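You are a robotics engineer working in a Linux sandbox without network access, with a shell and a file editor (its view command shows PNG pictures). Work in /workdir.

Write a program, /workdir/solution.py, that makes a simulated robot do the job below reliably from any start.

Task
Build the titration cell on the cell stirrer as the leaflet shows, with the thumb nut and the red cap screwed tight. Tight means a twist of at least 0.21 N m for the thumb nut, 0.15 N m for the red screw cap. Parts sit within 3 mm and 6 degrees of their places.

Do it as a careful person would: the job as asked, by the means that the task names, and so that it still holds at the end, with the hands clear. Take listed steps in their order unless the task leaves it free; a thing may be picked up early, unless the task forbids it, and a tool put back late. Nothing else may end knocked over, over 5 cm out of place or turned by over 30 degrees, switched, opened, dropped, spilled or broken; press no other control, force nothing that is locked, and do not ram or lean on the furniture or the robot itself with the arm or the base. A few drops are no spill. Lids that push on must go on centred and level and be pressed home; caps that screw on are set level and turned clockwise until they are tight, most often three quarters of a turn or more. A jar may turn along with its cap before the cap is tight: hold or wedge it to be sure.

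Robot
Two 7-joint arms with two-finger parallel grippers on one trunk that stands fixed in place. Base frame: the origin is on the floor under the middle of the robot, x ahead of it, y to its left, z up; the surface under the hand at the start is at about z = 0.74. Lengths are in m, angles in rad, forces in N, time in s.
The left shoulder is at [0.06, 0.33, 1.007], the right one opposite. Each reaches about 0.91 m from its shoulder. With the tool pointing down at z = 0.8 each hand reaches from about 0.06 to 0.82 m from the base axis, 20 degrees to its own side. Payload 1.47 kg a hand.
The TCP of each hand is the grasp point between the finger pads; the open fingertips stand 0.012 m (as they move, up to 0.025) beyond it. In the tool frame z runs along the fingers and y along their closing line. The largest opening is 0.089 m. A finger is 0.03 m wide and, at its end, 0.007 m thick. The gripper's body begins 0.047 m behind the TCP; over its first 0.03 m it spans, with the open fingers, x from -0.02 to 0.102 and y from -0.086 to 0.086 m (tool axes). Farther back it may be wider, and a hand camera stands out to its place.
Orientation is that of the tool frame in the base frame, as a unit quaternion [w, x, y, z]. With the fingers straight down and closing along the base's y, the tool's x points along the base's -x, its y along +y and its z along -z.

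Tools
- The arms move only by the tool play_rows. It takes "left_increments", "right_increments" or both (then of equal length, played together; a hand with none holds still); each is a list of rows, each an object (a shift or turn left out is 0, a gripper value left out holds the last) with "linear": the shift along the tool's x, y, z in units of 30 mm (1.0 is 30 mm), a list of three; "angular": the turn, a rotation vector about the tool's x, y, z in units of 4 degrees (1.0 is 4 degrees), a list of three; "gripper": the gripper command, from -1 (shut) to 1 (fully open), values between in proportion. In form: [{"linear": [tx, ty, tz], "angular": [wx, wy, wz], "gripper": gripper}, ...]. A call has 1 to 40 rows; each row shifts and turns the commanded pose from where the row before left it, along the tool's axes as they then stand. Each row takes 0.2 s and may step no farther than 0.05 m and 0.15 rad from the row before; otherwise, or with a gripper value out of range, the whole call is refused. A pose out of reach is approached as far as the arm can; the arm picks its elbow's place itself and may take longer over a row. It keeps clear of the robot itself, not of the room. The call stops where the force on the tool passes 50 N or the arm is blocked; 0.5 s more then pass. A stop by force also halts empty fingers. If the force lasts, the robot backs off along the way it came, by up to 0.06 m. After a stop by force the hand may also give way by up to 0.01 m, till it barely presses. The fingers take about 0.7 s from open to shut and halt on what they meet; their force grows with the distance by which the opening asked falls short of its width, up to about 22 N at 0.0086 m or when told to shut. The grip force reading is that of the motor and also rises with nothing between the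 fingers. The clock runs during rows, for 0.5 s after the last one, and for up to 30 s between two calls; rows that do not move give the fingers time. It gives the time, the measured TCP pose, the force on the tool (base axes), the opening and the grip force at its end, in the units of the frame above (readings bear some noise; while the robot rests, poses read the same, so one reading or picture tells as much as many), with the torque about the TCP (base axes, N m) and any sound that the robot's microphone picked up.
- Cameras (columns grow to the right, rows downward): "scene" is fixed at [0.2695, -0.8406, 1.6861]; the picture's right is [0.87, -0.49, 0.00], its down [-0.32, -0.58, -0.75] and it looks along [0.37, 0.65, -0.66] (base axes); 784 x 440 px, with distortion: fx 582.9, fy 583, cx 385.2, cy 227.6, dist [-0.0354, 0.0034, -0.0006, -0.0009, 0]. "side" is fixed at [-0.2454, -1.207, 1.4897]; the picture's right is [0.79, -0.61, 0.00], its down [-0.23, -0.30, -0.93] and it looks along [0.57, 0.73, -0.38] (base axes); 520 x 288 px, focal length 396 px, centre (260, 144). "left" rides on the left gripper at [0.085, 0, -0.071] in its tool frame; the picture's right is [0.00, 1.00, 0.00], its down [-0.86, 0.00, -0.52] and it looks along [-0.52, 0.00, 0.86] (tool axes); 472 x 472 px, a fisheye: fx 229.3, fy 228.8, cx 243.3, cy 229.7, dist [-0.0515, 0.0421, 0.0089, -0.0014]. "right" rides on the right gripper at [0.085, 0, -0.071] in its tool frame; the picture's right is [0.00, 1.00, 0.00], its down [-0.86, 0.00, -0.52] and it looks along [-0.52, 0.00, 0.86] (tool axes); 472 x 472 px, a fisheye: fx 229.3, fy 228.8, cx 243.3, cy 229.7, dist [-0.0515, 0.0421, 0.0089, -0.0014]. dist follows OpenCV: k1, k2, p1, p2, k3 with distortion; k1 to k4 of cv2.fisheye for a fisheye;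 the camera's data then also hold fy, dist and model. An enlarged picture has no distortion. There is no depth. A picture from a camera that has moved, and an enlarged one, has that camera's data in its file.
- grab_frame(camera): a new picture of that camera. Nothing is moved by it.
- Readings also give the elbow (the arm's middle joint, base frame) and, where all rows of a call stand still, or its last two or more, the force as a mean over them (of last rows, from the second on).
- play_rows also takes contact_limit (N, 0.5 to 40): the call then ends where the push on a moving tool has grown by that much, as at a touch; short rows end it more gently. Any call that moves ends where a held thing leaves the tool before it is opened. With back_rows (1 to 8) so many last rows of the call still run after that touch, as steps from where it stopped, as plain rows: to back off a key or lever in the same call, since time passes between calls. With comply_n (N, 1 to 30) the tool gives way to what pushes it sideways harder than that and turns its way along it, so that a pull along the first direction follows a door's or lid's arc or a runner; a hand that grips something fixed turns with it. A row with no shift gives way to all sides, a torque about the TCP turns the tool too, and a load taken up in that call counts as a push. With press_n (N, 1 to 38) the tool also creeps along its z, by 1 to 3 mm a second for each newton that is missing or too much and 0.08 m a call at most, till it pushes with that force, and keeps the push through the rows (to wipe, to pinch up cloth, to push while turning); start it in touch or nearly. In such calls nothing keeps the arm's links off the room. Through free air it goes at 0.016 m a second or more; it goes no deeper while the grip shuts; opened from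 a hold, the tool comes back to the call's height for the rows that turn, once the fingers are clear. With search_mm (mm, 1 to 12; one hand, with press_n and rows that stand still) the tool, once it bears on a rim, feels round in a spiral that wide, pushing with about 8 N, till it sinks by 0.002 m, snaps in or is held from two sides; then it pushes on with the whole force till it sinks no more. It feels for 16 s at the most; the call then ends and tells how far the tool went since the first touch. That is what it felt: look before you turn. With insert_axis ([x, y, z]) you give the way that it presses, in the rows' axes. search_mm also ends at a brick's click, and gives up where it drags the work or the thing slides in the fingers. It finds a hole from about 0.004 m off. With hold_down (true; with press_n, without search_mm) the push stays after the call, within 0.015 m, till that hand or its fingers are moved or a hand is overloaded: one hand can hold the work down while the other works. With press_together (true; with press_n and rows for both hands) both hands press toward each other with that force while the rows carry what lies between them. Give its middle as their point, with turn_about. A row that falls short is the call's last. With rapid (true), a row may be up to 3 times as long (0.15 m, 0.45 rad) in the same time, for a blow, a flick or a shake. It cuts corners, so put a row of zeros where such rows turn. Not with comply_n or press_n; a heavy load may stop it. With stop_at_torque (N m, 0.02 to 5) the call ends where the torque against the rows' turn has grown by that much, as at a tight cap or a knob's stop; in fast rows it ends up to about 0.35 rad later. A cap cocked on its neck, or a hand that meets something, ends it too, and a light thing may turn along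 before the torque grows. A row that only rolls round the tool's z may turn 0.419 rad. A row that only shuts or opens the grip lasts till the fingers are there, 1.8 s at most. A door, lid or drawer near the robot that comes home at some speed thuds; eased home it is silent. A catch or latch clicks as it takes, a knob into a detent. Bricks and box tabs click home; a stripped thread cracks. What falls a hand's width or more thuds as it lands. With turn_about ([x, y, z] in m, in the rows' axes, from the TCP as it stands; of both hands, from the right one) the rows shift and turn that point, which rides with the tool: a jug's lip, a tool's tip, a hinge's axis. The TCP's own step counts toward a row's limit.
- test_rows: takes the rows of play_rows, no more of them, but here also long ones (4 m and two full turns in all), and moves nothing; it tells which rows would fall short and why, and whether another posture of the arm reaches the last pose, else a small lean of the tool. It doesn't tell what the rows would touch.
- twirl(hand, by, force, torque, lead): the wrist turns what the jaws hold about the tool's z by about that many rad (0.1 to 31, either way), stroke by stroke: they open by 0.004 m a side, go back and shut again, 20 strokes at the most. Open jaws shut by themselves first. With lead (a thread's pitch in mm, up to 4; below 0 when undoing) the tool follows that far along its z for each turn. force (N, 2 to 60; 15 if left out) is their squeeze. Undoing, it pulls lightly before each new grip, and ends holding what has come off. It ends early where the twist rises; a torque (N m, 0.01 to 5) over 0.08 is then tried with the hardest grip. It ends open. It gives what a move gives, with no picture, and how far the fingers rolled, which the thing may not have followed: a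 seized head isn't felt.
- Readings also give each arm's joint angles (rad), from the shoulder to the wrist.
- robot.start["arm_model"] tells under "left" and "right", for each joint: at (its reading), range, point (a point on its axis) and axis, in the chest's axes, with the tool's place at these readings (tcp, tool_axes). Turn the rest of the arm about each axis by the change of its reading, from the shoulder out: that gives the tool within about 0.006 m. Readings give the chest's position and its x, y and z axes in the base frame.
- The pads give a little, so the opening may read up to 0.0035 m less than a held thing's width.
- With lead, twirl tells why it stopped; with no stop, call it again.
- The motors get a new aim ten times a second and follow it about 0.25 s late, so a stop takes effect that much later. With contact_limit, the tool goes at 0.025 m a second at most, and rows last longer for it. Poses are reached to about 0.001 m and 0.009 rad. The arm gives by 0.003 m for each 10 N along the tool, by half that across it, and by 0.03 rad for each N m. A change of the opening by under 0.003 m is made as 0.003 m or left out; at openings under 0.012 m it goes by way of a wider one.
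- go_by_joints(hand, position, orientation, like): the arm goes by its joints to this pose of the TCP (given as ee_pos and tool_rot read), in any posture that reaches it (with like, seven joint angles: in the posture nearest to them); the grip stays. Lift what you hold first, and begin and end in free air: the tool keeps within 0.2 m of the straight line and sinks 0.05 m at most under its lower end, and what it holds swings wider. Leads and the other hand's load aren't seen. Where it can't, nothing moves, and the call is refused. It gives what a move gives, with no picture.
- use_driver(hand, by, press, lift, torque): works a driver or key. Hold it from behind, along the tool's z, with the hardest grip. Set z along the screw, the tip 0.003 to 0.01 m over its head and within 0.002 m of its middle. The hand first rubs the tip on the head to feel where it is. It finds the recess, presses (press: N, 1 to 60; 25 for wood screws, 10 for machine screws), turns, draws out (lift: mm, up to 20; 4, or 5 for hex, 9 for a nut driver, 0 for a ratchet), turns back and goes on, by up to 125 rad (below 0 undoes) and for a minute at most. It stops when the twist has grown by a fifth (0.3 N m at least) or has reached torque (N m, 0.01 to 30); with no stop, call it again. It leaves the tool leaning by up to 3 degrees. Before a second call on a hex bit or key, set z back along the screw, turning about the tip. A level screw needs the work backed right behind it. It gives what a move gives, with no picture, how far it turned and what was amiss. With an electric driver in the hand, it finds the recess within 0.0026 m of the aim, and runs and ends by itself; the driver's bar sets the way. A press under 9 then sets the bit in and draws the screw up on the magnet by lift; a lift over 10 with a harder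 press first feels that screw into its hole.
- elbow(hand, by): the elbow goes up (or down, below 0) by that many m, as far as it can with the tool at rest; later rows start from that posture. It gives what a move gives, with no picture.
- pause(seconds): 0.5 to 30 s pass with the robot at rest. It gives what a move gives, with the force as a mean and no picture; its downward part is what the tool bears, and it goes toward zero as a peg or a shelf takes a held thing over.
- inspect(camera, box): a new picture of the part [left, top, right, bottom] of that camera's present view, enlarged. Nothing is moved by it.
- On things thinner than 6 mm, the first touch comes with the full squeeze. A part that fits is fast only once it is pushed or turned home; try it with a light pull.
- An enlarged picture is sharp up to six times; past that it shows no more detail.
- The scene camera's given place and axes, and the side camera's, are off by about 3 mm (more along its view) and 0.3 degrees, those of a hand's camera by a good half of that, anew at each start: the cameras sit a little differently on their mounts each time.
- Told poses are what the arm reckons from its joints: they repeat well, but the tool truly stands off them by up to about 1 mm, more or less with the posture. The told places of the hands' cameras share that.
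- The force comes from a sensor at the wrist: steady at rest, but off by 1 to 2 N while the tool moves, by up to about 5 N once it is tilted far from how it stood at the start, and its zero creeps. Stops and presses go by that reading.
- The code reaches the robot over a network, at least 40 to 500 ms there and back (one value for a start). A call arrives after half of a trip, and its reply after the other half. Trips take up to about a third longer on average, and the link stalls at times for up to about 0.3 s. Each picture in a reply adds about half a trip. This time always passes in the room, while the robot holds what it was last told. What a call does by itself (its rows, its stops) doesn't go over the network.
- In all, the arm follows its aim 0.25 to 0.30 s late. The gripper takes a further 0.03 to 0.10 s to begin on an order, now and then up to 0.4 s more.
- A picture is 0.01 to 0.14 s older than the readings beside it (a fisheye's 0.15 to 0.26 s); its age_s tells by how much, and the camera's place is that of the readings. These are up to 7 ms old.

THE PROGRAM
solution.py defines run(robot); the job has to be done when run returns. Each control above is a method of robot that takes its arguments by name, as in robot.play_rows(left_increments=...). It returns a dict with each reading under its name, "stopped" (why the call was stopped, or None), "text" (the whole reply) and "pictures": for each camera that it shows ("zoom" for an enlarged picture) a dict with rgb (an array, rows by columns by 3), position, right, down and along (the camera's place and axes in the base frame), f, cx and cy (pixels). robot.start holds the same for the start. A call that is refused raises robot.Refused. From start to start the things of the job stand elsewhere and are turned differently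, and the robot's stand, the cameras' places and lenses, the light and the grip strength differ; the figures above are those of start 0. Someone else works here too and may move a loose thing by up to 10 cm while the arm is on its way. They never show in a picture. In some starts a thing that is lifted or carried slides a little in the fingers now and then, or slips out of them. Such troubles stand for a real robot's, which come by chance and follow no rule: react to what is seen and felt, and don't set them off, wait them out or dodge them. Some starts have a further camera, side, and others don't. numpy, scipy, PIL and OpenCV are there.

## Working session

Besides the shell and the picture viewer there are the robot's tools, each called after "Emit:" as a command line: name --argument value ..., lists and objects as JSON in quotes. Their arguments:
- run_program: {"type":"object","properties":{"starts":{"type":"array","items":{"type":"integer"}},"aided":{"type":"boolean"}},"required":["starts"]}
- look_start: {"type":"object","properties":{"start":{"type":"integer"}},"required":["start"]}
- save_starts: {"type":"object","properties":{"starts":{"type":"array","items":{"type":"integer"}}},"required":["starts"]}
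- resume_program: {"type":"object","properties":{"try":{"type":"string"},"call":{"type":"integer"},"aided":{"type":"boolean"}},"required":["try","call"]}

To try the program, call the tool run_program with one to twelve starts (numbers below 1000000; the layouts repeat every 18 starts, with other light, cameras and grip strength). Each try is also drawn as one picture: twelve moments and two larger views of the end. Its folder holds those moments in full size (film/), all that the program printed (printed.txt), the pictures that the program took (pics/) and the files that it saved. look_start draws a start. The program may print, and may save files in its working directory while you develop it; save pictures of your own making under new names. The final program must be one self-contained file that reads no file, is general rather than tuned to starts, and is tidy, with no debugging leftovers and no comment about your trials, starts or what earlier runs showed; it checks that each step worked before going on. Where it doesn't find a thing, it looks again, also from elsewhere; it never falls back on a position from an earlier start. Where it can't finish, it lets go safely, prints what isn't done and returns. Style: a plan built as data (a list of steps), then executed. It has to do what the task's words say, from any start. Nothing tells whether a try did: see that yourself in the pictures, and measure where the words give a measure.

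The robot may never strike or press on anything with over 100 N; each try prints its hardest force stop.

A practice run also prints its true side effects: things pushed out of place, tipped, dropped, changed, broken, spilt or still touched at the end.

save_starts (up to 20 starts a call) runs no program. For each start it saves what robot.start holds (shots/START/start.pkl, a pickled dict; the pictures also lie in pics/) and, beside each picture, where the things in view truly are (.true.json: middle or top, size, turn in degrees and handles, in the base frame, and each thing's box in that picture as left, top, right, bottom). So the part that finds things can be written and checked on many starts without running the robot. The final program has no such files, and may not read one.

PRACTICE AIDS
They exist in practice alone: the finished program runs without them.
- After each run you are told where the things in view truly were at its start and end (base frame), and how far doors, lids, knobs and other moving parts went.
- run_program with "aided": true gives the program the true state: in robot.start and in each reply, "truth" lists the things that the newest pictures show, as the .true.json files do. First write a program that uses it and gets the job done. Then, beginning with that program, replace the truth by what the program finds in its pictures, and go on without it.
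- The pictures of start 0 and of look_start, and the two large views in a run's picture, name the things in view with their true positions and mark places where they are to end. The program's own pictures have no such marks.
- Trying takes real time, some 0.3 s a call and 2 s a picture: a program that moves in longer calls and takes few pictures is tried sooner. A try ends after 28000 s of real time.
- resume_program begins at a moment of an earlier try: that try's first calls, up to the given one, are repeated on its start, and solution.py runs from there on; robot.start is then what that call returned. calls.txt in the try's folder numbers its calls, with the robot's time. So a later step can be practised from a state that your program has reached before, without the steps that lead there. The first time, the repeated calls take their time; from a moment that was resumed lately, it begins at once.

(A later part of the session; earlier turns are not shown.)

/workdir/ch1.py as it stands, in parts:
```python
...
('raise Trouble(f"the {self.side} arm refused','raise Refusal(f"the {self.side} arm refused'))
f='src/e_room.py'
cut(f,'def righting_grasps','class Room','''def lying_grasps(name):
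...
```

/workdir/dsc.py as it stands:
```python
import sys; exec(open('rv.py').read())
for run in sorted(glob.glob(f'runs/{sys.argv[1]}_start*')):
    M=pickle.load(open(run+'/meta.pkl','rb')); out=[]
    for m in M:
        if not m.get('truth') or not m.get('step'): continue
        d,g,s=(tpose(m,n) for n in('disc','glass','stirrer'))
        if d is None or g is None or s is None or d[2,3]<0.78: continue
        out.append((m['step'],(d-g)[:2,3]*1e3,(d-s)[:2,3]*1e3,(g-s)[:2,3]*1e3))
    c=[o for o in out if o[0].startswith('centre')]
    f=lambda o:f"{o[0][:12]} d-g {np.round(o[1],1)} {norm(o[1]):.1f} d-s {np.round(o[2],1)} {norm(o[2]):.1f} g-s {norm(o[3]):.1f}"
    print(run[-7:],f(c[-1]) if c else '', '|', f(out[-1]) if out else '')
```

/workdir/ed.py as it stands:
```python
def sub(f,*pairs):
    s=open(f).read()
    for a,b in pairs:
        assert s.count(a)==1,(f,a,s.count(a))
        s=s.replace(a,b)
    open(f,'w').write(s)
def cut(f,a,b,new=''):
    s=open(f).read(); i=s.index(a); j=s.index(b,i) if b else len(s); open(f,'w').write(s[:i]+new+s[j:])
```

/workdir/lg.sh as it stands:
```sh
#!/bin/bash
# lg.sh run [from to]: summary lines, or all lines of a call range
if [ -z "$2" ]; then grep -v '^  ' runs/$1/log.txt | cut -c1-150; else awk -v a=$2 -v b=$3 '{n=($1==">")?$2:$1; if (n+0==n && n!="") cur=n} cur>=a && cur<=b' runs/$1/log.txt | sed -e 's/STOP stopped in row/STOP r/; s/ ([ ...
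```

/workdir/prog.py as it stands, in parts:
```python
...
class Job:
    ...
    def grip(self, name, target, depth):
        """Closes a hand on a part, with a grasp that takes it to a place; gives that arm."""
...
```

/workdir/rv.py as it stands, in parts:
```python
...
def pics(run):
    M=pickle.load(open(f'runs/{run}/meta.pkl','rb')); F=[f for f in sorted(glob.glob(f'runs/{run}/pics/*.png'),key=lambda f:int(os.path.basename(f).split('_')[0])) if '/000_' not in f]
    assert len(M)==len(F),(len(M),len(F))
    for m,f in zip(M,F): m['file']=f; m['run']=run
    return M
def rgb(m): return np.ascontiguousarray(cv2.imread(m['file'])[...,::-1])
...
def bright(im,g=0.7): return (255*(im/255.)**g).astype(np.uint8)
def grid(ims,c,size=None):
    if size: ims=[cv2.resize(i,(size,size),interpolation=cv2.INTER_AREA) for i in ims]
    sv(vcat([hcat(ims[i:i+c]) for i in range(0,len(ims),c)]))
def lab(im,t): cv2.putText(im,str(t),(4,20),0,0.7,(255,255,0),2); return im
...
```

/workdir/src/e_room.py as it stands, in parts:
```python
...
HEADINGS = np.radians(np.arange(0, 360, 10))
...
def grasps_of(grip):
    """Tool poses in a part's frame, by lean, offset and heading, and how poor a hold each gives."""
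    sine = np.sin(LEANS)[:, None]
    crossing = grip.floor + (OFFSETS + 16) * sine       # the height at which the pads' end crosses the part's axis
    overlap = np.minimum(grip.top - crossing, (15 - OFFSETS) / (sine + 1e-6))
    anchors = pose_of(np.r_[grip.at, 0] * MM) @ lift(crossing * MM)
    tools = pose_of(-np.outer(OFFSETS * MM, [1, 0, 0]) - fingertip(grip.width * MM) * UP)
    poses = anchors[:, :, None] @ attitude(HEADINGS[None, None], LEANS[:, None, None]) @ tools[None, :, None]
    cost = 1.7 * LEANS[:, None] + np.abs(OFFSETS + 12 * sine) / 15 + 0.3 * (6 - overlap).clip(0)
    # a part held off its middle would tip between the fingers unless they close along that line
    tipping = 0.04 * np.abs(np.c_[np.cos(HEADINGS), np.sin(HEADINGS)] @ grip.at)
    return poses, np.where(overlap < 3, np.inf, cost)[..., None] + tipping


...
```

```bash
cd /workdir; ./lg.sh 057_start117 152 167 130; echo; ./lg.sh 057_start117 209 226 130; echo;  ./lg.sh 057_start117 254 268 130; cat lidst.py
```

```text
> 152 hold lid was [0.8, 0.8, 0.4] tilt 0/0 yaw 0.4 fit 0.22 [0.7, 0.9, -1.1] tilt 0/0 yaw 0.2 head 90 w 16.7
  153 t278 l go_b  p[596.6, 129.0, 983.8] d F[-0.5, 0.5, -0.8] T[-0.06, -0.08, -0.02] w16.7/23  
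  154 t279 l play1  p[596.6, 128.7, 983.8] d[-0.3, 0.1, -0.1] F[-0.4, 0.1, -0.8] T[-0.02, -0.07, -0.01] w16.7/23  
  155 t283 l play24 {'conta': 2.5} p[596.9, 129.3, 962.0] d[0.0, 0.7, 8.1] F[-0.3, 0.4, -0.7] T[-0.06, -0.05, -0.01] w16.7/23 STOP
  156 t284 l play1  p[597.2, 129.7, 966.6] d[0.3, 0.4, 0.6] F[-0.3, 0.2, -0.6] T[-0.04, -0.06, -0.01] w16.7/23  
  157 t285 l play1  p[596.3, 129.1, 967.2] d[0.0, -0.1, 1.2] F[-0.2, 0.1, -0.8] T[-0.02, -0.03, -0.01] w16.7/23  
  158 t288 l play10 {'conta': 2.5} p[596.3, 129.3, 960.6] d[0.0, 0.1, 6.7] F[-0.3, 0.4, -0.7] T[-0.06, -0.06, -0.01] w16.7/23 STOP
  159 t289 l play1  p[596.2, 129.2, 967.0] d[-0.1, -0.1, 1.1] F[-0.5, 0.8, -0.8] T[-0.1, -0.07, -0.03] w16.7/23  
  160 t290 l play1  p[597.3, 127.1, 966.5] d[0.3, -0.4, 0.6] F[-0.3, 0.2, -0.7] T[-0.04, -0.05, -0.02] w16.7/23  
  161 t292 l play10 {'conta': 2.5} p[597.4, 127.5, 959.2] d[0.4, -0.0, 5.3] F[0.0, 0.3, -0.8] T[-0.04, -0.01, 0.01] w16.7/22 STOP 
  162 t293 l play1  p[597.0, 127.8, 966.2] d[-0.4, 0.3, 0.3] F[0.0, 1.0, -0.7] T[-0.09, -0.02, -0.01] w16.7/23  
  163 t294 l play1  p[597.6, 129.7, 966.9] d[-0.1, -0.0, 1.0] F[-0.2, 0.3, -0.6] T[-0.05, -0.05, -0.01] w16.7/23  
  164 t297 l play10 {'conta': 2.5} p[597.4, 129.8, 959.0] d[-0.3, 0.1, 5.1] F[-0.5, 0.5, -0.7] T[-0.08, -0.07, -0.03] w16.7/22 STO
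  165 t298 l play1  p[597.8, 129.4, 966.1] d[0.4, -0.4, 0.2] F[-0.3, 0.1, -0.8] T[-0.02, -0.05, -0.02] w16.7/23  
  166 t299 l play1  p[594.7, 128.3, 966.3] d[-0.6, -0.1, 0.4] F[-0.4, 0.4, -0.6] T[-0.07, -0.07, -0.02] w16.7/23  
  167 t302 l play10 {'conta': 2.5} p[594.8, 128.5, 958.0] d[-0.5, 0.1, 4.1] F[-0.4, 0.5, -0.5] T[-0.09, -0.07, -0.02] w16.7/23 STO

> 209 hold lid was [0.3, 0.5, 0.7] tilt 0/0 yaw 0.7 fit 0.22 [0.0, 0.6, -1.0] tilt 0/0 yaw 0.4 head 91 w 16.7
  210 t371 l go_b  p[596.8, 128.5, 984.9] d F[0.0, 0.2, -1.9] T[0.05, -0.01, -0.01] w16.7/23  
  211 t372 l play1  p[596.6, 128.6, 984.4] d[-0.2, 0.4, -0.1] F[-0.3, 0.3, -1.4] T[0.0, -0.06, -0.02] w16.7/22  
  212 t377 l play24 {'conta': 2.5} p[596.7, 128.5, 963.8] d[-0.1, 0.3, 9.3] F[-0.4, 0.1, -1.2] T[0.01, -0.06, -0.02] w16.7/23 STOP
  213 t378 l play1  p[596.5, 128.8, 968.3] d[-0.2, 0.3, 0.5] F[-0.3, 0.2, -1.2] T[0.0, -0.05, -0.02] w16.7/23  
  214 t379 l play1  p[596.7, 128.8, 968.2] d[0.5, 0.0, 0.4] F[-0.2, 0.3, -1.2] T[0.0, -0.03, -0.02] w16.7/23  
  215 t381 l play11 {'conta': 2.5} p[596.4, 129.1, 961.2] d[0.2, 0.3, 6.7] F[-0.3, 0.3, -1.4] T[0.0, -0.04, -0.02] w16.7/23 STOP r
  216 t382 l play1  p[596.9, 129.1, 967.2] d[0.5, 0.0, 0.7] F[0.1, 0.3, -1.2] T[-0.01, 0.0, -0.01] w16.7/22  
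  217 t384 l play1  p[596.5, 126.6, 966.9] d[-0.4, -0.5, 0.4] F[-0.4, 0.2, -1.1] T[-0.02, -0.06, -0.03] w16.7/23  
  218 t386 l play10 {'conta': 2.5} p[596.6, 126.9, 956.3] d[-0.3, -0.2, 1.8] F[-0.3, 0.2, -1.1] T[-0.01, -0.05, -0.02] w16.7/23 ST
  219 t388 l play1  p[596.4, 127.3, 967.5] d[-0.2, 0.4, 1.0] F[-0.4, 0.2, -1.4] T[0.01, -0.06, -0.03] w16.7/23  
  220 t388 l play1  p[597.8, 129.4, 966.9] d[0.2, 0.1, 0.4] F[-0.2, 0.3, -1.2] T[-0.01, -0.04, -0.02] w16.7/23  
  221 t391 l play10 {'conta': 2.5} p[597.6, 129.3, 955.9] d[-0.0, -0.0, 1.4] F[-0.3, 0.2, -1.1] T[-0.01, -0.04, -0.02] w16.7/23  
  222 t393 l play4 {'conta': 5.0} p[597.5, 130.1, 938.6] d[-0.1, 0.8, 2.1] F[1.2, 1.6, 1.1] T[-0.14, 0.05, 0.05] w16.7/22  
  223 t395 l play7 {'conta': 5.0} p[597.5, 129.0, 934.2] d[-0.1, -0.3, 15.7] F[-0.1, 0.0, 0.4] T[-0.03, 0.02, -0.01] w16.3/23 STOP
  224 t396 l play1  p[597.5, 129.5, 935.1] d[0.0, 0.5, -0.1] F[0.0, -0.1, -0.8] T[0.01, -0.02, 0.0] w16.3/23  
> 224 lower short 7.7 False
!! TROUBLE 224 the lid does not go in
  225 t398 l play7  p[597.9, 129.4, 984.9] d[0.4, -0.1, -0.2] F[-0.2, 0.0, -1.3] T[0.03, -0.03, -0.02] w16.3/23  
> seating lean 20 head -7 p[802.1, 259.0, 791.5] cost 0.2
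  226 t402 l go_b  p[702.7, 268.4, 1011.6] d F[0.3, -0.3, -1.7] T[0.01, -0.02, -0.01] w16.3/22  

> 254 hold lid was [1.2, 0.5, 1.7] tilt 0/2 yaw 1.1 fit 0.20 [0.3, 0.8, -1.0] tilt 0/2 yaw -0.2 head 91 w 16.7
  255 t446 l go_b  p[596.2, 129.1, 987.3] d F[-0.5, 0.5, -0.3] T[-0.09, -0.07, -0.03] w16.7/23  
  256 t447 l play1  p[596.4, 129.3, 987.2] d[-0.2, 0.3, -0.1] F[-0.3, 0.3, -1.1] T[-0.02, -0.05, -0.02] w16.7/23  
  257 t452 l play24 {'conta': 2.5} p[596.5, 129.4, 963.2] d[-0.1, 0.4, 5.9] F[-0.4, 0.3, -0.8] T[-0.06, -0.06, -0.02] w16.7/23 STO
  258 t453 l play1  p[596.7, 129.8, 970.1] d[0.2, 0.4, 0.8] F[-0.5, 0.5, -1.0] T[-0.06, -0.08, -0.04] w16.7/23  
  259 t454 l play1  p[596.5, 129.8, 970.0] d[0.5, 0.3, 0.7] F[-0.4, 0.3, -1.3] T[-0.01, -0.07, -0.03] w16.7/23  
  260 t457 l play10 {'conta': 2.5} p[596.3, 129.6, 961.3] d[0.3, 0.1, 4.0] F[-0.3, 0.5, -1.0] T[-0.04, -0.06, -0.02] w16.7/23 STOP
  261 t458 l play1  p[595.9, 129.9, 970.4] d[-0.4, 0.3, 1.1] F[-0.3, 0.5, -1.6] T[-0.02, -0.05, -0.02] w16.7/23  
  262 t459 l play1  p[597.1, 127.8, 969.8] d[0.4, -0.1, 0.5] F[-0.5, 0.5, -1.2] T[-0.04, -0.08, -0.03] w16.7/23  
  263 t462 l play10 {'conta': 2.5} p[596.6, 128.0, 959.5] d[-0.1, 0.1, 2.2] F[0.0, 0.9, 1.7] T[-0.17, 0.05, -0.03] w16.7/23  
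  264 t463 l play4 {'conta': 5.0} p[596.6, 128.2, 941.0] d[-0.1, 0.3, 1.7] F[-0.1, 0.9, 0.9] T[-0.17, 0.02, -0.03] w16.7/23  
  265 t465 l play7 {'conta': 5.0} p[596.6, 127.5, 932.4] d[-0.1, -0.4, 11.1] F[0.1, -0.1, 0.4] T[-0.01, -0.04, -0.01] w16.7/22 STO
> 265 lower short 3.1 True
  266 t466 l play1 {'grip': 23.0} p[596.6, 127.6, 932.2] d[0.0, 0.1, -0.2] F[-0.1, 0.3, -0.4] T[-0.03, -0.02, -0.01] w23.1/0  
  267 t468 l play4  p[596.6, 127.8, 963.3] d[0.0, 0.3, 0.9] F[-0.5, 0.2, -0.6] T[-0.02, -0.08, -0.04] w23.1/0  
  268 t469 l go_b  p[568.2, 66.6, 992.0] d F[-0.8, -0.1, -0.5] T[0.02, -0.11, -0.06] w23.1/0  
"lid and glass against the stirrer, from the truth, after the lid step and at the end"
import sys,glob,pickle,numpy as np
def rel(t,a,name,nom):
    s=t['cell stirrer']; c,n=np.cos(np.radians(s['yaw'])),np.sin(np.radians(s['yaw']))
    d=(np.array(t[name]['centre'])-s['centre'])[:2]*1e3
    return np.round(np.array([c*d[0]+n*d[1],-n*d[0]+c*d[1]])-nom,1)
for d in sorted(sum((glob.glob(f'runs/{r}*') for r in sys.argv[1:]),[])):
    P=[p for p in pickle.load(open(d+'/meta.pkl','rb')) if 'where' in p and p['truth']]
    t={}; o=[]
    for p,q in zip(P,P[1:]+[{'step':None}]):
        t.update({x['name']:x for x in p['truth']})
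        if q['step']!=p['step'] and p['step'] in('fit the lid','fit the septum','fit the drying tube'):
            o.append(f"{p['step'][8:11]}: lid {rel(t,0,'cell lid',0)} y{(t['cell lid']['yaw']-t['cell stirrer']['yaw']+180)%360-180:.0f} gl {rel(t,0,'glass cell body',(0,-18))}"+(f" sep {rel(t,0,'rubber septum',(0,-44.4))}" if 'lid' not in p['step'] else ''))
    print(d[5:],' | '.join(o))
```

```bash
cd /workdir; cat > q5.py <<'E'
from rv import *
M=pics('057_start117'); ims=[]
for m in M:
    if m['n'] in (150,152,187,229,254,270,276,283): ims.append(lab(bright(rgb(m)),m['n']))
grid(ims,4,360)
E
python q5.py
```

```text
(no output)
```

View /workdir/v/a.png

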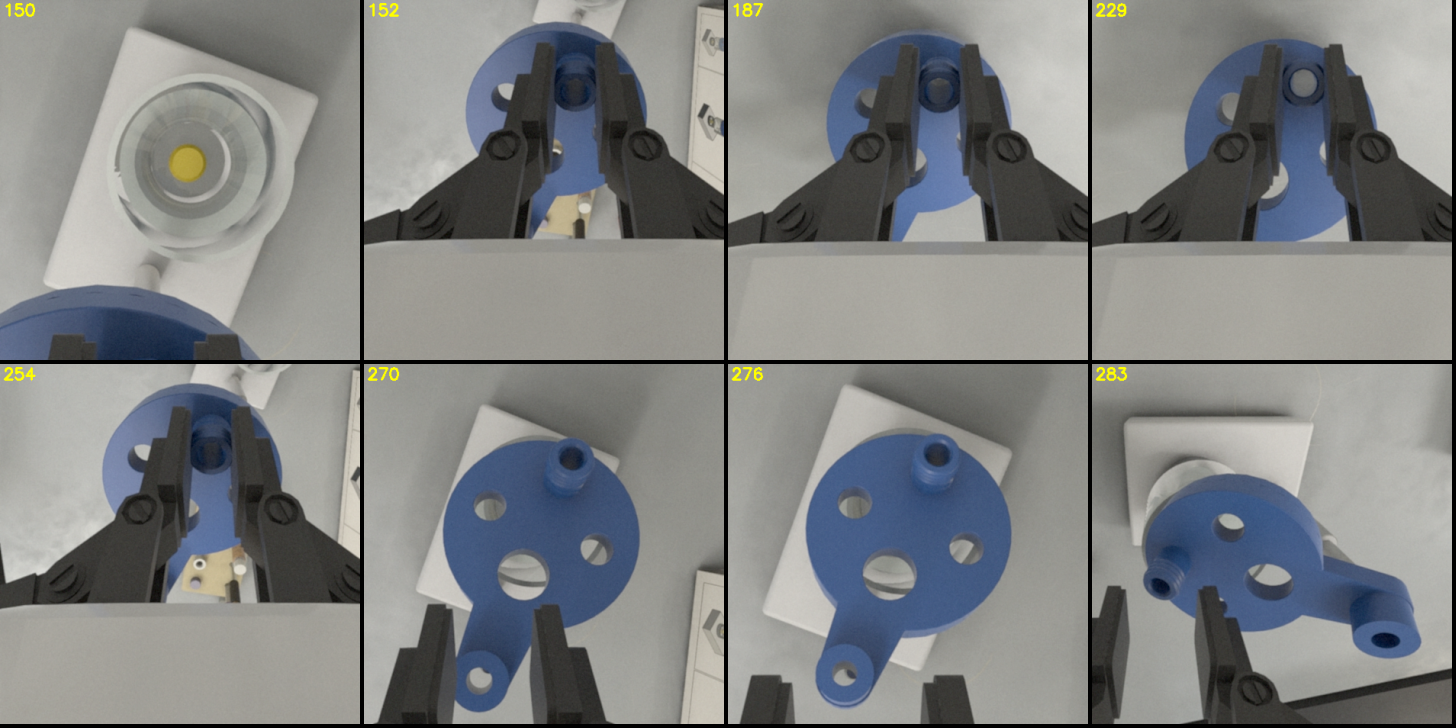

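```bash
cd /workdir; python - <<'E'
from ed import *
sub('src/e_room.py',("tipping = 0.04 * np.abs(np.c_[np.cos(HEADINGS), np.sin(HEADINGS)] @ grip.at)","tipping = 0.018 * (np.c_[np.cos(HEADINGS), np.sin(HEADINGS)] @ grip.at) ** 2"))
E
./mk.sh; python tp.py 9,3,5,15 > tp_a.txt 2>&1 & python tp.py 12,6,1,17 > tp_b.txt 2>&1; wait; cut -c1-140 tp_a.txt tp_b.txt; ./lg.sh 057_start113 425 470 150
```

```text
1642 prog.py
9 74s 133 legs {0.08: 101} gl l0:0|di r0:3|ga r15:2|LAY(0.46,-0.06 8 25s)|li l40h-10:3|li l0h180:1|th l0:1|S r0/2.3|se r10:3|re r15:1|S l0/2
3 35s 117 legs {0.08: 95} gl l15:1|di l15:4|ga r15:2|li l10h10:2|th l30:2|S r35/1.6|se r5:2|re r10:1|S r15/2.1|ri r15:3|le r15:3|wi r15:3|bl
5 43s 112 legs {0.08: 90} gl r0:0|di r0:2|ga r0:1|li l15h10:2|th r10:1|S r20/1.9|se r5:2|re r0:1|S r0/2.3|ri r0:2|le r0:2|wi r0:2|bl r5:1|ga
15 35s 125 legs {0.08: 98} gl l5:1|di l0:3|ga r40:4|li l5h-170:3|th l20:1|S l30/1.6|se r30:4|re l10:1|S l0/2.3|ri l25:4|le l20:3|wi l15:2|bl
12 48s 113 legs {0.08: 88} gl r0:0|di r0:2|ga r10:2|li r5h180:3|th r0:1|S r0/2.3|se r5:2|re r5:1|S r15/2.1|ri r5:2|le r5:2|wi r0:2|bl r15:2|
6 42s 113 legs {0.08: 92} gl l10:1|di r0:2|ga r5:1|li l25h0:1|th r10:1|S r25/2.1|se r5:2|re r0:1|S r0/2.3|ri r0:2|le r5:2|wi r5:2|bl r10:1|g
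1 43s 133 legs {0.08: 99} gl r5:1|di l0:3|ga r15:2|li r20h180:1|th l15:1|S r0/2.3|se r10:3|re l10:1|S l15/2.3|ri r5:2|le l20:3|wi r5:3|bl l3
17 49s 119 legs {0.08: 91} gl r0:0|di l15:4|ga r0:1|li r15h180:1|th r5:1|S r15/2.1|se r5:2|re r0:1|S r0/2.3|ri r0:2|le r0:2|wi r0:2|bl r0:1|
  426 t810 r play1 {'grip': 29.0} p[591.3, -281.2, 1069.4] d[0.2, -0.6, -0.1] F[-0.2, -0.2, -0.1] T[0.0, -0.05, -0.01] w29.1/0  
  427 t814 r go_b  p[655.1, -274.4, 884.2] d F[-0.1, -0.3, -0.3] T[0.01, -0.04, -0.01] w29.1/0  
  428 t815 r paus  p[654.9, -274.5, 884.4] d[0.2, 0.2, -0.6] F[0.0, -0.5, 0.1] T[0.05, -0.02, -0.01] w29.1/0  
> 429 measure right sleeve score 0.94/0.93 moved [1.2, -0.2] head 130 err [0.8, 0.2, 0.0] tilt 0 
  430 t817 r play1  p[655.4, -275.1, 884.6] d[-0.4, -0.3, -0.4] F[0.0, -0.5, -0.3] T[0.04, -0.03, 0.0] w29.1/0  
  431 t820 r play14 {'conta': 6.0} p[656.0, -274.8, 817.0] d[0.2, 0.0, -1.2] F[0.0, -0.1, -0.1] T[-0.01, -0.02, -0.01] w29.1/0  
  432 t822 r play7 {'conta': 6.0} p[655.4, -274.9, 799.5] d[-0.4, -0.1, -0.7] F[0.1, -0.1, 0.0] T[-0.01, -0.01, -0.02] w29.1/0  
  433 t824 r play1 {'grip': 0.0} p[655.4, -274.9, 799.9] d[-0.4, -0.1, -0.3] F[-0.1, -0.2, 0.3] T[-0.01, -0.03, -0.02] w18.9/23  
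  434 t826 r play4  p[655.8, -274.6, 829.7] d[-0.0, 0.2, -0.5] F[-0.1, -0.3, -0.3] T[0.01, -0.04, -0.01] w18.9/23  
> seating lean -0 head -43 p[645.7, -117.1, 919.9] cost 0.6
  435 t827 r go_b  p[606.2, -280.0, 929.9] d F[0.3, -0.4, -0.2] T[0.04, 0.02, -0.01] w18.9/23  
  436 t832 r go_b  p[646.2, -117.1, 1007.2] d F[0.4, -0.2, -0.1] T[0.0, 0.03, -0.01] w18.9/23  
  437 t833 r paus  p[646.1, -117.2, 1007.1] d[0.4, -0.1, 0.2] F[0.2, -0.3, -0.1] T[0.02, 0.0, -0.01] w18.9/23  
> 438 measure lid score 0.50/0.68 moved [0.3, -0.3] head -43 err [-0.2, -0.5, -0.0] tilt 0 yaw 0.1 | hold err [-1.0, 1.0, 0.2] tilt 0
  439 t835 r go_b  p[646.4, -117.1, 978.0] d F[-0.3, 0.1, -0.1] T[-0.05, -0.05, -0.03] w18.9/23  
  440 t838 r play10 {'conta': 5.0} p[646.5, -117.3, 932.0] d[0.4, 0.1, 2.1] F[0.7, 0.1, 2.6] T[-0.01, -0.05, -0.02] w18.9/22  
  441 t839 r play7 {'conta': 5.0} p[646.8, -117.3, 932.0] d[0.7, 0.1, 20.1] F[0.0, -0.1, 0.7] T[-0.04, 0.0, -0.03] w18.9/24 STOP r 3 touch
  442 t847 r play8 {'press': 8, 'searc': 4} p[639.9, -120.9, 930.3] d[-6.9, -3.6, -1.7] F[1.5, -2.3, 8.0] T[-0.06, 0.02, -0.02] w18.0/23  the right to
  443 t848 r play7 {'conta': 5.0} p[638.2, -119.3, 930.3] d[-1.7, 1.6, 18.4] F[0.1, -0.3, -0.2] T[0.0, -0.02, -0.02] w18.0/23 STOP r 3 touch
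> 443 lower short 10.4 False
!! TROUBLE 443 the right sleeve does not go in
  444 t850 r play7  p[637.4, -119.1, 980.3] d[-0.8, 0.2, -0.0] F[0.2, -0.3, -0.2] T[0.02, 0.01, -0.02] w18.0/23  
> seating lean -0 head 0 p[655.8, -275.0, 799.9] cost 0.5
  445 t852 r go_b  p[625.1, -275.7, 891.7] d F[-0.2, -0.6, -0.1] T[0.03, -0.03, -0.03] w18.0/24  
  446 t854 r go_b  p[625.8, -275.1, 831.7] d F[-0.1, -0.2, -0.3] T[0.01, -0.04, -0.02] w18.0/23  
  447 t855 r paus  p[625.9, -274.9, 831.7] d[0.1, 0.2, -0.2] F[0.0, -0.1, 0.0] T[-0.02, -0.02, -0.02] w18.0/23  
> 448 measure rack score 0.51/0.77 moved [-0.0, 0.8] head 0 err [0.3, 0.9, -0.0] tilt 0 yaw -179.5 | hold err [-0.3, -0.1, -1.2] tilt 1
  449 t857 r go_b  p[655.7, -274.0, 831.5] d F[0.2, -0.2, -0.4] T[0.01, 0.0, -0.02] w18.0/23  
  450 t858 r play5 {'conta': 5.0} p[656.2, -274.4, 810.0] d[0.4, -0.2, 0.1] F[0.1, -0.1, -0.2] T[-0.02, 0.0, -0.02] w18.0/23  
  451 t861 r play7 {'conta': 5.0} p[655.5, -274.0, 799.0] d[-0.3, 0.2, 7.1] F[0.2, 0.1, 0.1] T[-0.04, 0.0, -0.02] w18.0/23 STOP r 7 touch
> 451 lower short -0.9 True
  452 t862 r play1 {'grip': 24.0} p[655.5, -274.0, 798.9] d[0.0, 0.0, -0.1] F[0.1, -0.1, 0.0] T[-0.01, -0.01, -0.02] w24.5/0  
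  453 t864 r play4  p[655.8, -274.7, 829.0] d[0.3, -0.7, -0.0] F[0.0, 0.0, -0.2] T[-0.02, -0.02, -0.02] w24.5/0  
> 453 RECOVERED
== fit the right sleeve call 453
> plan right sleeve right cost 2.1 lean 0 head 130 p[0.0, 0.0, 38.2] cpu 0.7
  454 t867 r go_b  p[591.7, -280.4, 1069.3] d F[-0.2, 0.1, -0.1] T[-0.03, -0.04, -0.03] w24.5/0  
  455 t868 r paus  p[591.9, -280.4, 1069.5] d[-0.0, -0.2, -0.0] F[0.4, 0.1, -0.1] T[-0.04, 0.03, -0.03] w24.5/0  
  457 t870 r play1 {'grip': 29.0} p[591.9, -280.4, 1069.5] d[-0.0, -0.2, -0.0] F[0.1, 0.0, -0.2] T[-0.02, -0.02, -0.03] w28.5/0  
  458 t873 r go_b  p[655.1, -273.7, 884.5] d F[-0.1, -0.4, -0.1] T[0.03, -0.03, -0.03] w28.5/0  
  459 t874 r paus  p[655.3, -274.1, 884.8] d[-0.3, 0.1, -0.2] F[0.1, -0.6, -0.1] T[0.05, 0.0, -0.03] w28.5/0  
> 460 measure right sleeve score 0.94/0.93 moved [0.5, -0.4] head 130 err [0.1, 0.4, -0.0] tilt 0 
  461 t876 r play1  p[656.3, -274.8, 884.8] d[0.2, -0.2, -0.2] F[-0.1, -0.4, 0.1] T[0.03, -0.03, -0.03] w28.5/0  
  462 t879 r play14 {'conta': 6.0} p[656.0, -274.7, 817.3] d[-0.1, -0.1, -0.9] F[0.1, -0.1, -0.1] T[-0.01, -0.01, -0.01] w28.5/0  
  463 t882 r play7 {'conta': 6.0} p[656.1, -274.8, 799.5] d[0.0, -0.2, -0.7] F[0.3, -0.3, -0.2] T[0.02, 0.01, -0.02] w28.5/0  
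  464 t883 r play1 {'grip': 0.0} p[656.0, -274.7, 799.6] d[-0.1, -0.1, -0.6] F[0.3, -0.3, 0.1] T[0.01, 0.02, -0.02] w18.9/23  
  465 t884 r play4  p[655.9, -274.1, 829.8] d[-0.2, 0.5, -0.4] F[0.3, 0.1, -0.2] T[-0.05, 0.01, -0.03] w18.9/23  
> seating lean 0 head -43 p[645.9, -117.3, 919.6] cost 0.6
  466 t886 r go_b  p[655.9, -273.8, 889.6] d F[0.3, 0.0, -0.1] T[-0.02, 0.02, -0.02] w18.9/23  
  467 t891 r go_b  p[625.3, -139.1, 1006.5] d F[0.2, 0.0, -0.1] T[-0.02, 0.0, -0.02] w18.9/23  
  468 t892 r paus  p[625.3, -139.1, 1006.5] d[-0.2, 0.1, -0.1] F[0.0, -0.1, -0.1] T[-0.01, -0.03, -0.01] w18.9/23  
> 469 measure lid score 0.48/0.67 moved [-0.3, -0.5] head -43 err [-0.5, -1.0, -0.0] tilt 0 yaw 0.0 | hold err [-0.7, 0.9, -0.1] tilt 0
  470 t894 r go_b  p[645.4, -118.0, 977.1] d F[0.0, -0.1, 0.0] T[-0.02, -0.03, -0.03] w18.9/23  
```

```bash
cd /workdir; python ev.py 057 | cut -c1-200; python dsc.py 057; grep -c "conta': 2.5" runs/057*/log.txt
```

```text
# 057_start112 nut/cap calls [101, 56] cam [[0.4, 1.5, -0.0], [-1.0, -0.3, 0.5]] off ['disc [-1.2, -0.3] fit 0.91 err [0.3, 1.2, -0.0] tilt 0', 'disc [-1.1, -0.4] fit 0.91 err [0.3, 1.2, -0.0] tilt 0'
# 057_start113 nut/cap calls [117, 52] cam [[0.6, 1.7, -0.1], [-0.7, 0.6, 1.6]] off ['disc [-1.5, -1.7] fit 0.90 err [-1.1, -0.3, -0.0] tilt 0', 'disc [-1.5, -1.7] fit 0.90 err [-1.2, -0.4, -0.0] tilt
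   341 t feel fit the septum call
   442 t feel fit the right sleev
   > 443 lower short 10.4 False
   !! TROUBLE 443 the right sleeve does not go in
   473 t feel fit the right sleev
# 057_start114 nut/cap calls [115, 52] cam [[-1.4, 1.0, 0.3], [0.4, 2.5, 1.7]] off ['disc [-1.0, -0.7] fit 0.91 err [-1.3, 0.3, -0.0] tilt 0', 'disc [-0.5, -0.5] fit 0.91 err [-1.2, 0.4, -0.0] tilt 0'
   > 73 search glass 0.87 moved [63.0, 63.0] cpu 0.3 err [0.8, 0.6, 0.0] tilt 0
   > SEEK glass [753.8, 146.6, 740.0] err [0.8, 0.6, 0.0] tilt 0
   314 fit the septum call hold [0.4, 1.4, 0.6] tilt 6
# 057_start115 nut/cap calls [105, 54] cam [[-0.7, 0.1, 1.0], [-0.6, 0.7, 2.3]] off ['disc [-0.9, -0.2] fit 0.90 err [-0.6, 0.4, -0.0] tilt 0', 'disc [-1.0, -0.1] fit 0.90 err [-0.5, 0.4, -0.0] tilt 0
# 057_start116 nut/cap calls [115, 56] cam [[0.7, 0.5, 2.3], [-1.0, -0.6, 2.3]] off ['disc [0.9, 9.8] fit 0.89 err [-0.1, -0.5, -0.0] tilt 0', 'disc [1.0, 9.7] fit 0.89 err [0.1, -0.5, -0.0] tilt 0', 
# 057_start117 nut/cap calls [] cam [[-0.5, 1.1, -0.0], [1.2, 1.2, -0.1]] off ['disc [-0.9, -0.6] fit 0.91 err [-0.4, 1.8, -0.0] tilt 0', 'disc [-1.1, -0.3] fit 0.91 err [-0.5, 1.8, -0.0] tilt 0']
   !! TROUBLE 98 the fingers did not close on the disc
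   > 103 search disc 0.87 moved [-21.0, 85.0] cpu 0.0 err [0.2, 1.2, 0.0] tilt 0
   > 182 lower short 9.3 False
   !! TROUBLE 182 the lid does not go in
   187 hold lid was [1.0, -0.3, -4.4] tilt 0/6 yaw 1.0 fit 0.22 [1.5, -0.0, -1.1] tilt 0/6 yaw 0.3 head -4 w 16.7
   > 189 lower short 1.4 True
   > 224 lower short 7.7 False
   !! TROUBLE 224 the lid does not go in
   229 hold lid was [0.8, -0.7, -15.1] tilt 0/20 yaw 0.3 fit 0.12 [0.7, -1.2, -7.3] tilt 0/20 yaw 1.0 head -7 w 16.3
   > 230 lower short 4.4 True
   252 fit the lid call 23 hold [0.9, 0.6, 3.2] tilt 1
   254 hold lid was [1.2, 0.5, 1.7] tilt 0/2 yaw 1.1 fit 0.20 [0.3, 0.8, -1.0] tilt 0/2 yaw -0.2 head 91 w 16.7
   > 265 lower short 3.1 True
   !! TROUBLE 276 the lid is not seen in its place
   !! TROUBLE 293 a finger met something beside the lid
# 057_start118 nut/cap calls [105, 53] cam [[0.6, 0.4, -1.0], [0.9, -0.5, -0.5]] off ['disc [2.2, 5.6] fit 0.91 err [0.6, 0.0, -0.0] tilt 0', 'disc [2.5, 5.2] fit 0.92 err [0.5, 0.3, -0.0] tilt 0', 'd
   > 242 lower short -1.3 True
# 057_start119 nut/cap calls [106, 53] cam [[0.8, 0.4, 0.1], [-2.7, 0.8, 1.2]] off ['disc [0.9, 0.1] fit 0.92 err [-0.5, -0.3, -0.0] tilt 0', 'disc [0.8, -0.0] fit 0.92 err [-0.9, -0.4, -0.0] tilt 0']
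# 057_start120 nut/cap calls [101, 53] cam [[-1.4, 0.9, 0.5], [-0.4, -1.3, 0.1]] off ['disc [-0.4, -0.4] fit 0.91 err [-0.8, 0.5, -0.0] tilt 0', 'disc [-0.7, -0.8] fit 0.91 err [-0.8, 0.6, -0.0] tilt 
   > 74 search glass 0.91 moved [47.0, -22.0] cpu 0.3 err [-1.1, 0.7, 0.0] tilt 0
   > SEEK glass [478.9, 67.7, 740.0] err [-1.1, 0.7, 0.0] tilt 0
# 057_start121 nut/cap calls [106, 52] cam [[-1.7, 0.2, 2.0], [0.8, 0.6, -1.2]] off ['disc [-1.6, -0.2] fit 0.86 err [-1.8, -0.4, -0.0] tilt 0', 'disc [-1.5, -0.3] fit 0.86 err [-1.8, -0.4, -0.0] tilt
   85 t1 feel fit the glass call
   > 87 lower short 1.7 True
# 057_start122 nut/cap calls [104, 58] cam [[-1.1, 0.5, 0.4], [-0.6, 1.2, 1.2]] off ['disc [1.3, -0.2] fit 0.93 err [-0.3, -0.8, -0.0] tilt 0', 'disc [1.3, -0.1] fit 0.93 err [-0.4, -0.8, -0.0] tilt 0
   295 t feel fit the septum call
# 057_start123 nut/cap calls [138, 52] cam [[0.5, 0.1, -0.5], [-0.4, 0.9, 1.1]] off ['disc [5.0, 7.0] fit 0.91 err [-0.5, -0.6, -0.0] tilt 0', 'disc [4.8, 6.9] fit 0.91 err [-0.6, -0.7, -0.0] tilt 0',
tart112 centre the d d-g [-1. -1.] 1.4 d-s [-0.4 -2.3] 2.4 g-s 1.4 | fit the dryi d-g [-1. -1.] 1.4 d-s [-0.4 -2.3] 2.4 g-s 1.4
tart113 centre the d d-g [0. 0.] 0.0 d-s [-0.1 -0.1] 0.2 g-s 0.2 | fit the dryi d-g [0. 0.] 0.0 d-s [-0.1 -0.1] 0.2 g-s 0.2
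tart114 centre the d d-g [0. 0.] 0.0 d-s [ 0.7 -0.1] 0.7 g-s 0.7 | fit the dryi d-g [ 0. -1.] 1.0 d-s [ 0.7 -0.4] 0.8 g-s 0.9
tart115 centre the d d-g [-1.  0.] 1.0 d-s [-1.   0.4] 1.1 g-s 0.4 | fit the dryi d-g [-1.  0.] 1.0 d-s [-1.   0.4] 1.1 g-s 0.4
tart116 centre the d d-g [1. 0.] 1.0 d-s [ 0.3 -0.6] 0.6 g-s 0.9 | fit the dryi d-g [1. 0.] 1.0 d-s [ 1.3 -0.6] 1.4 g-s 0.6
tart117 centre the d d-g [ 0. -1.] 1.0 d-s [-0.9 -1. ] 1.3 g-s 0.9 | fit the lid d-g [ 0. -1.] 1.0 d-s [-0.9 -1. ] 1.3 g-s 0.9
tart118 centre the d d-g [ 0. -2.] 2.0 d-s [ 0.1 -2.5] 2.5 g-s 0.5 | fit the dryi d-g [ 0. -1.] 1.0 d-s [ 0.1 -2.5] 2.5 g-s 1.5
tart119 centre the d d-g [1. 1.] 1.4 d-s [0.2 1.1] 1.2 g-s 0.8 | fit the dryi d-g [2. 1.] 2.2 d-s [1.2 1.1] 1.6 g-s 0.8
tart120 centre the d d-g [0. 0.] 0.0 d-s [0.7 0.8] 1.1 g-s 1.1 | fit the dryi d-g [0. 0.] 0.0 d-s [0.5 1.1] 1.2 g-s 1.2
tart121 centre the d d-g [1. 0.] 1.0 d-s [-0.1  0.4] 0.4 g-s 1.2 | fit the dryi d-g [2. 0.] 2.0 d-s [0.9 0.4] 1.0 g-s 1.2
tart122 centre the d d-g [1. 0.] 1.0 d-s [0.8 0.7] 1.1 g-s 0.8 | fit the dryi d-g [1. 0.] 1.0 d-s [0.7 1. ] 1.3 g-s 1.1
tart123 centre the d d-g [1. 0.] 1.0 d-s [ 0.  -0.9] 0.9 g-s 1.3 | fit the dryi d-g [0. 0.] 0.0 d-s [ 0.  -0.9] 0.9 g-s 0.9
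runs/057_start112/log.txt:4
runs/057_start113/log.txt:5
runs/057_start114/log.txt:5
runs/057_start115/log.txt:4
runs/057_start116/log.txt:5
runs/057_start117/log.txt:16
runs/057_start118/log.txt:5
runs/057_start119/log.txt:5
runs/057_start120/log.txt:4
runs/057_start121/log.txt:5
runs/057_start122/log.txt:4
runs/057_start123/log.txt:5
```

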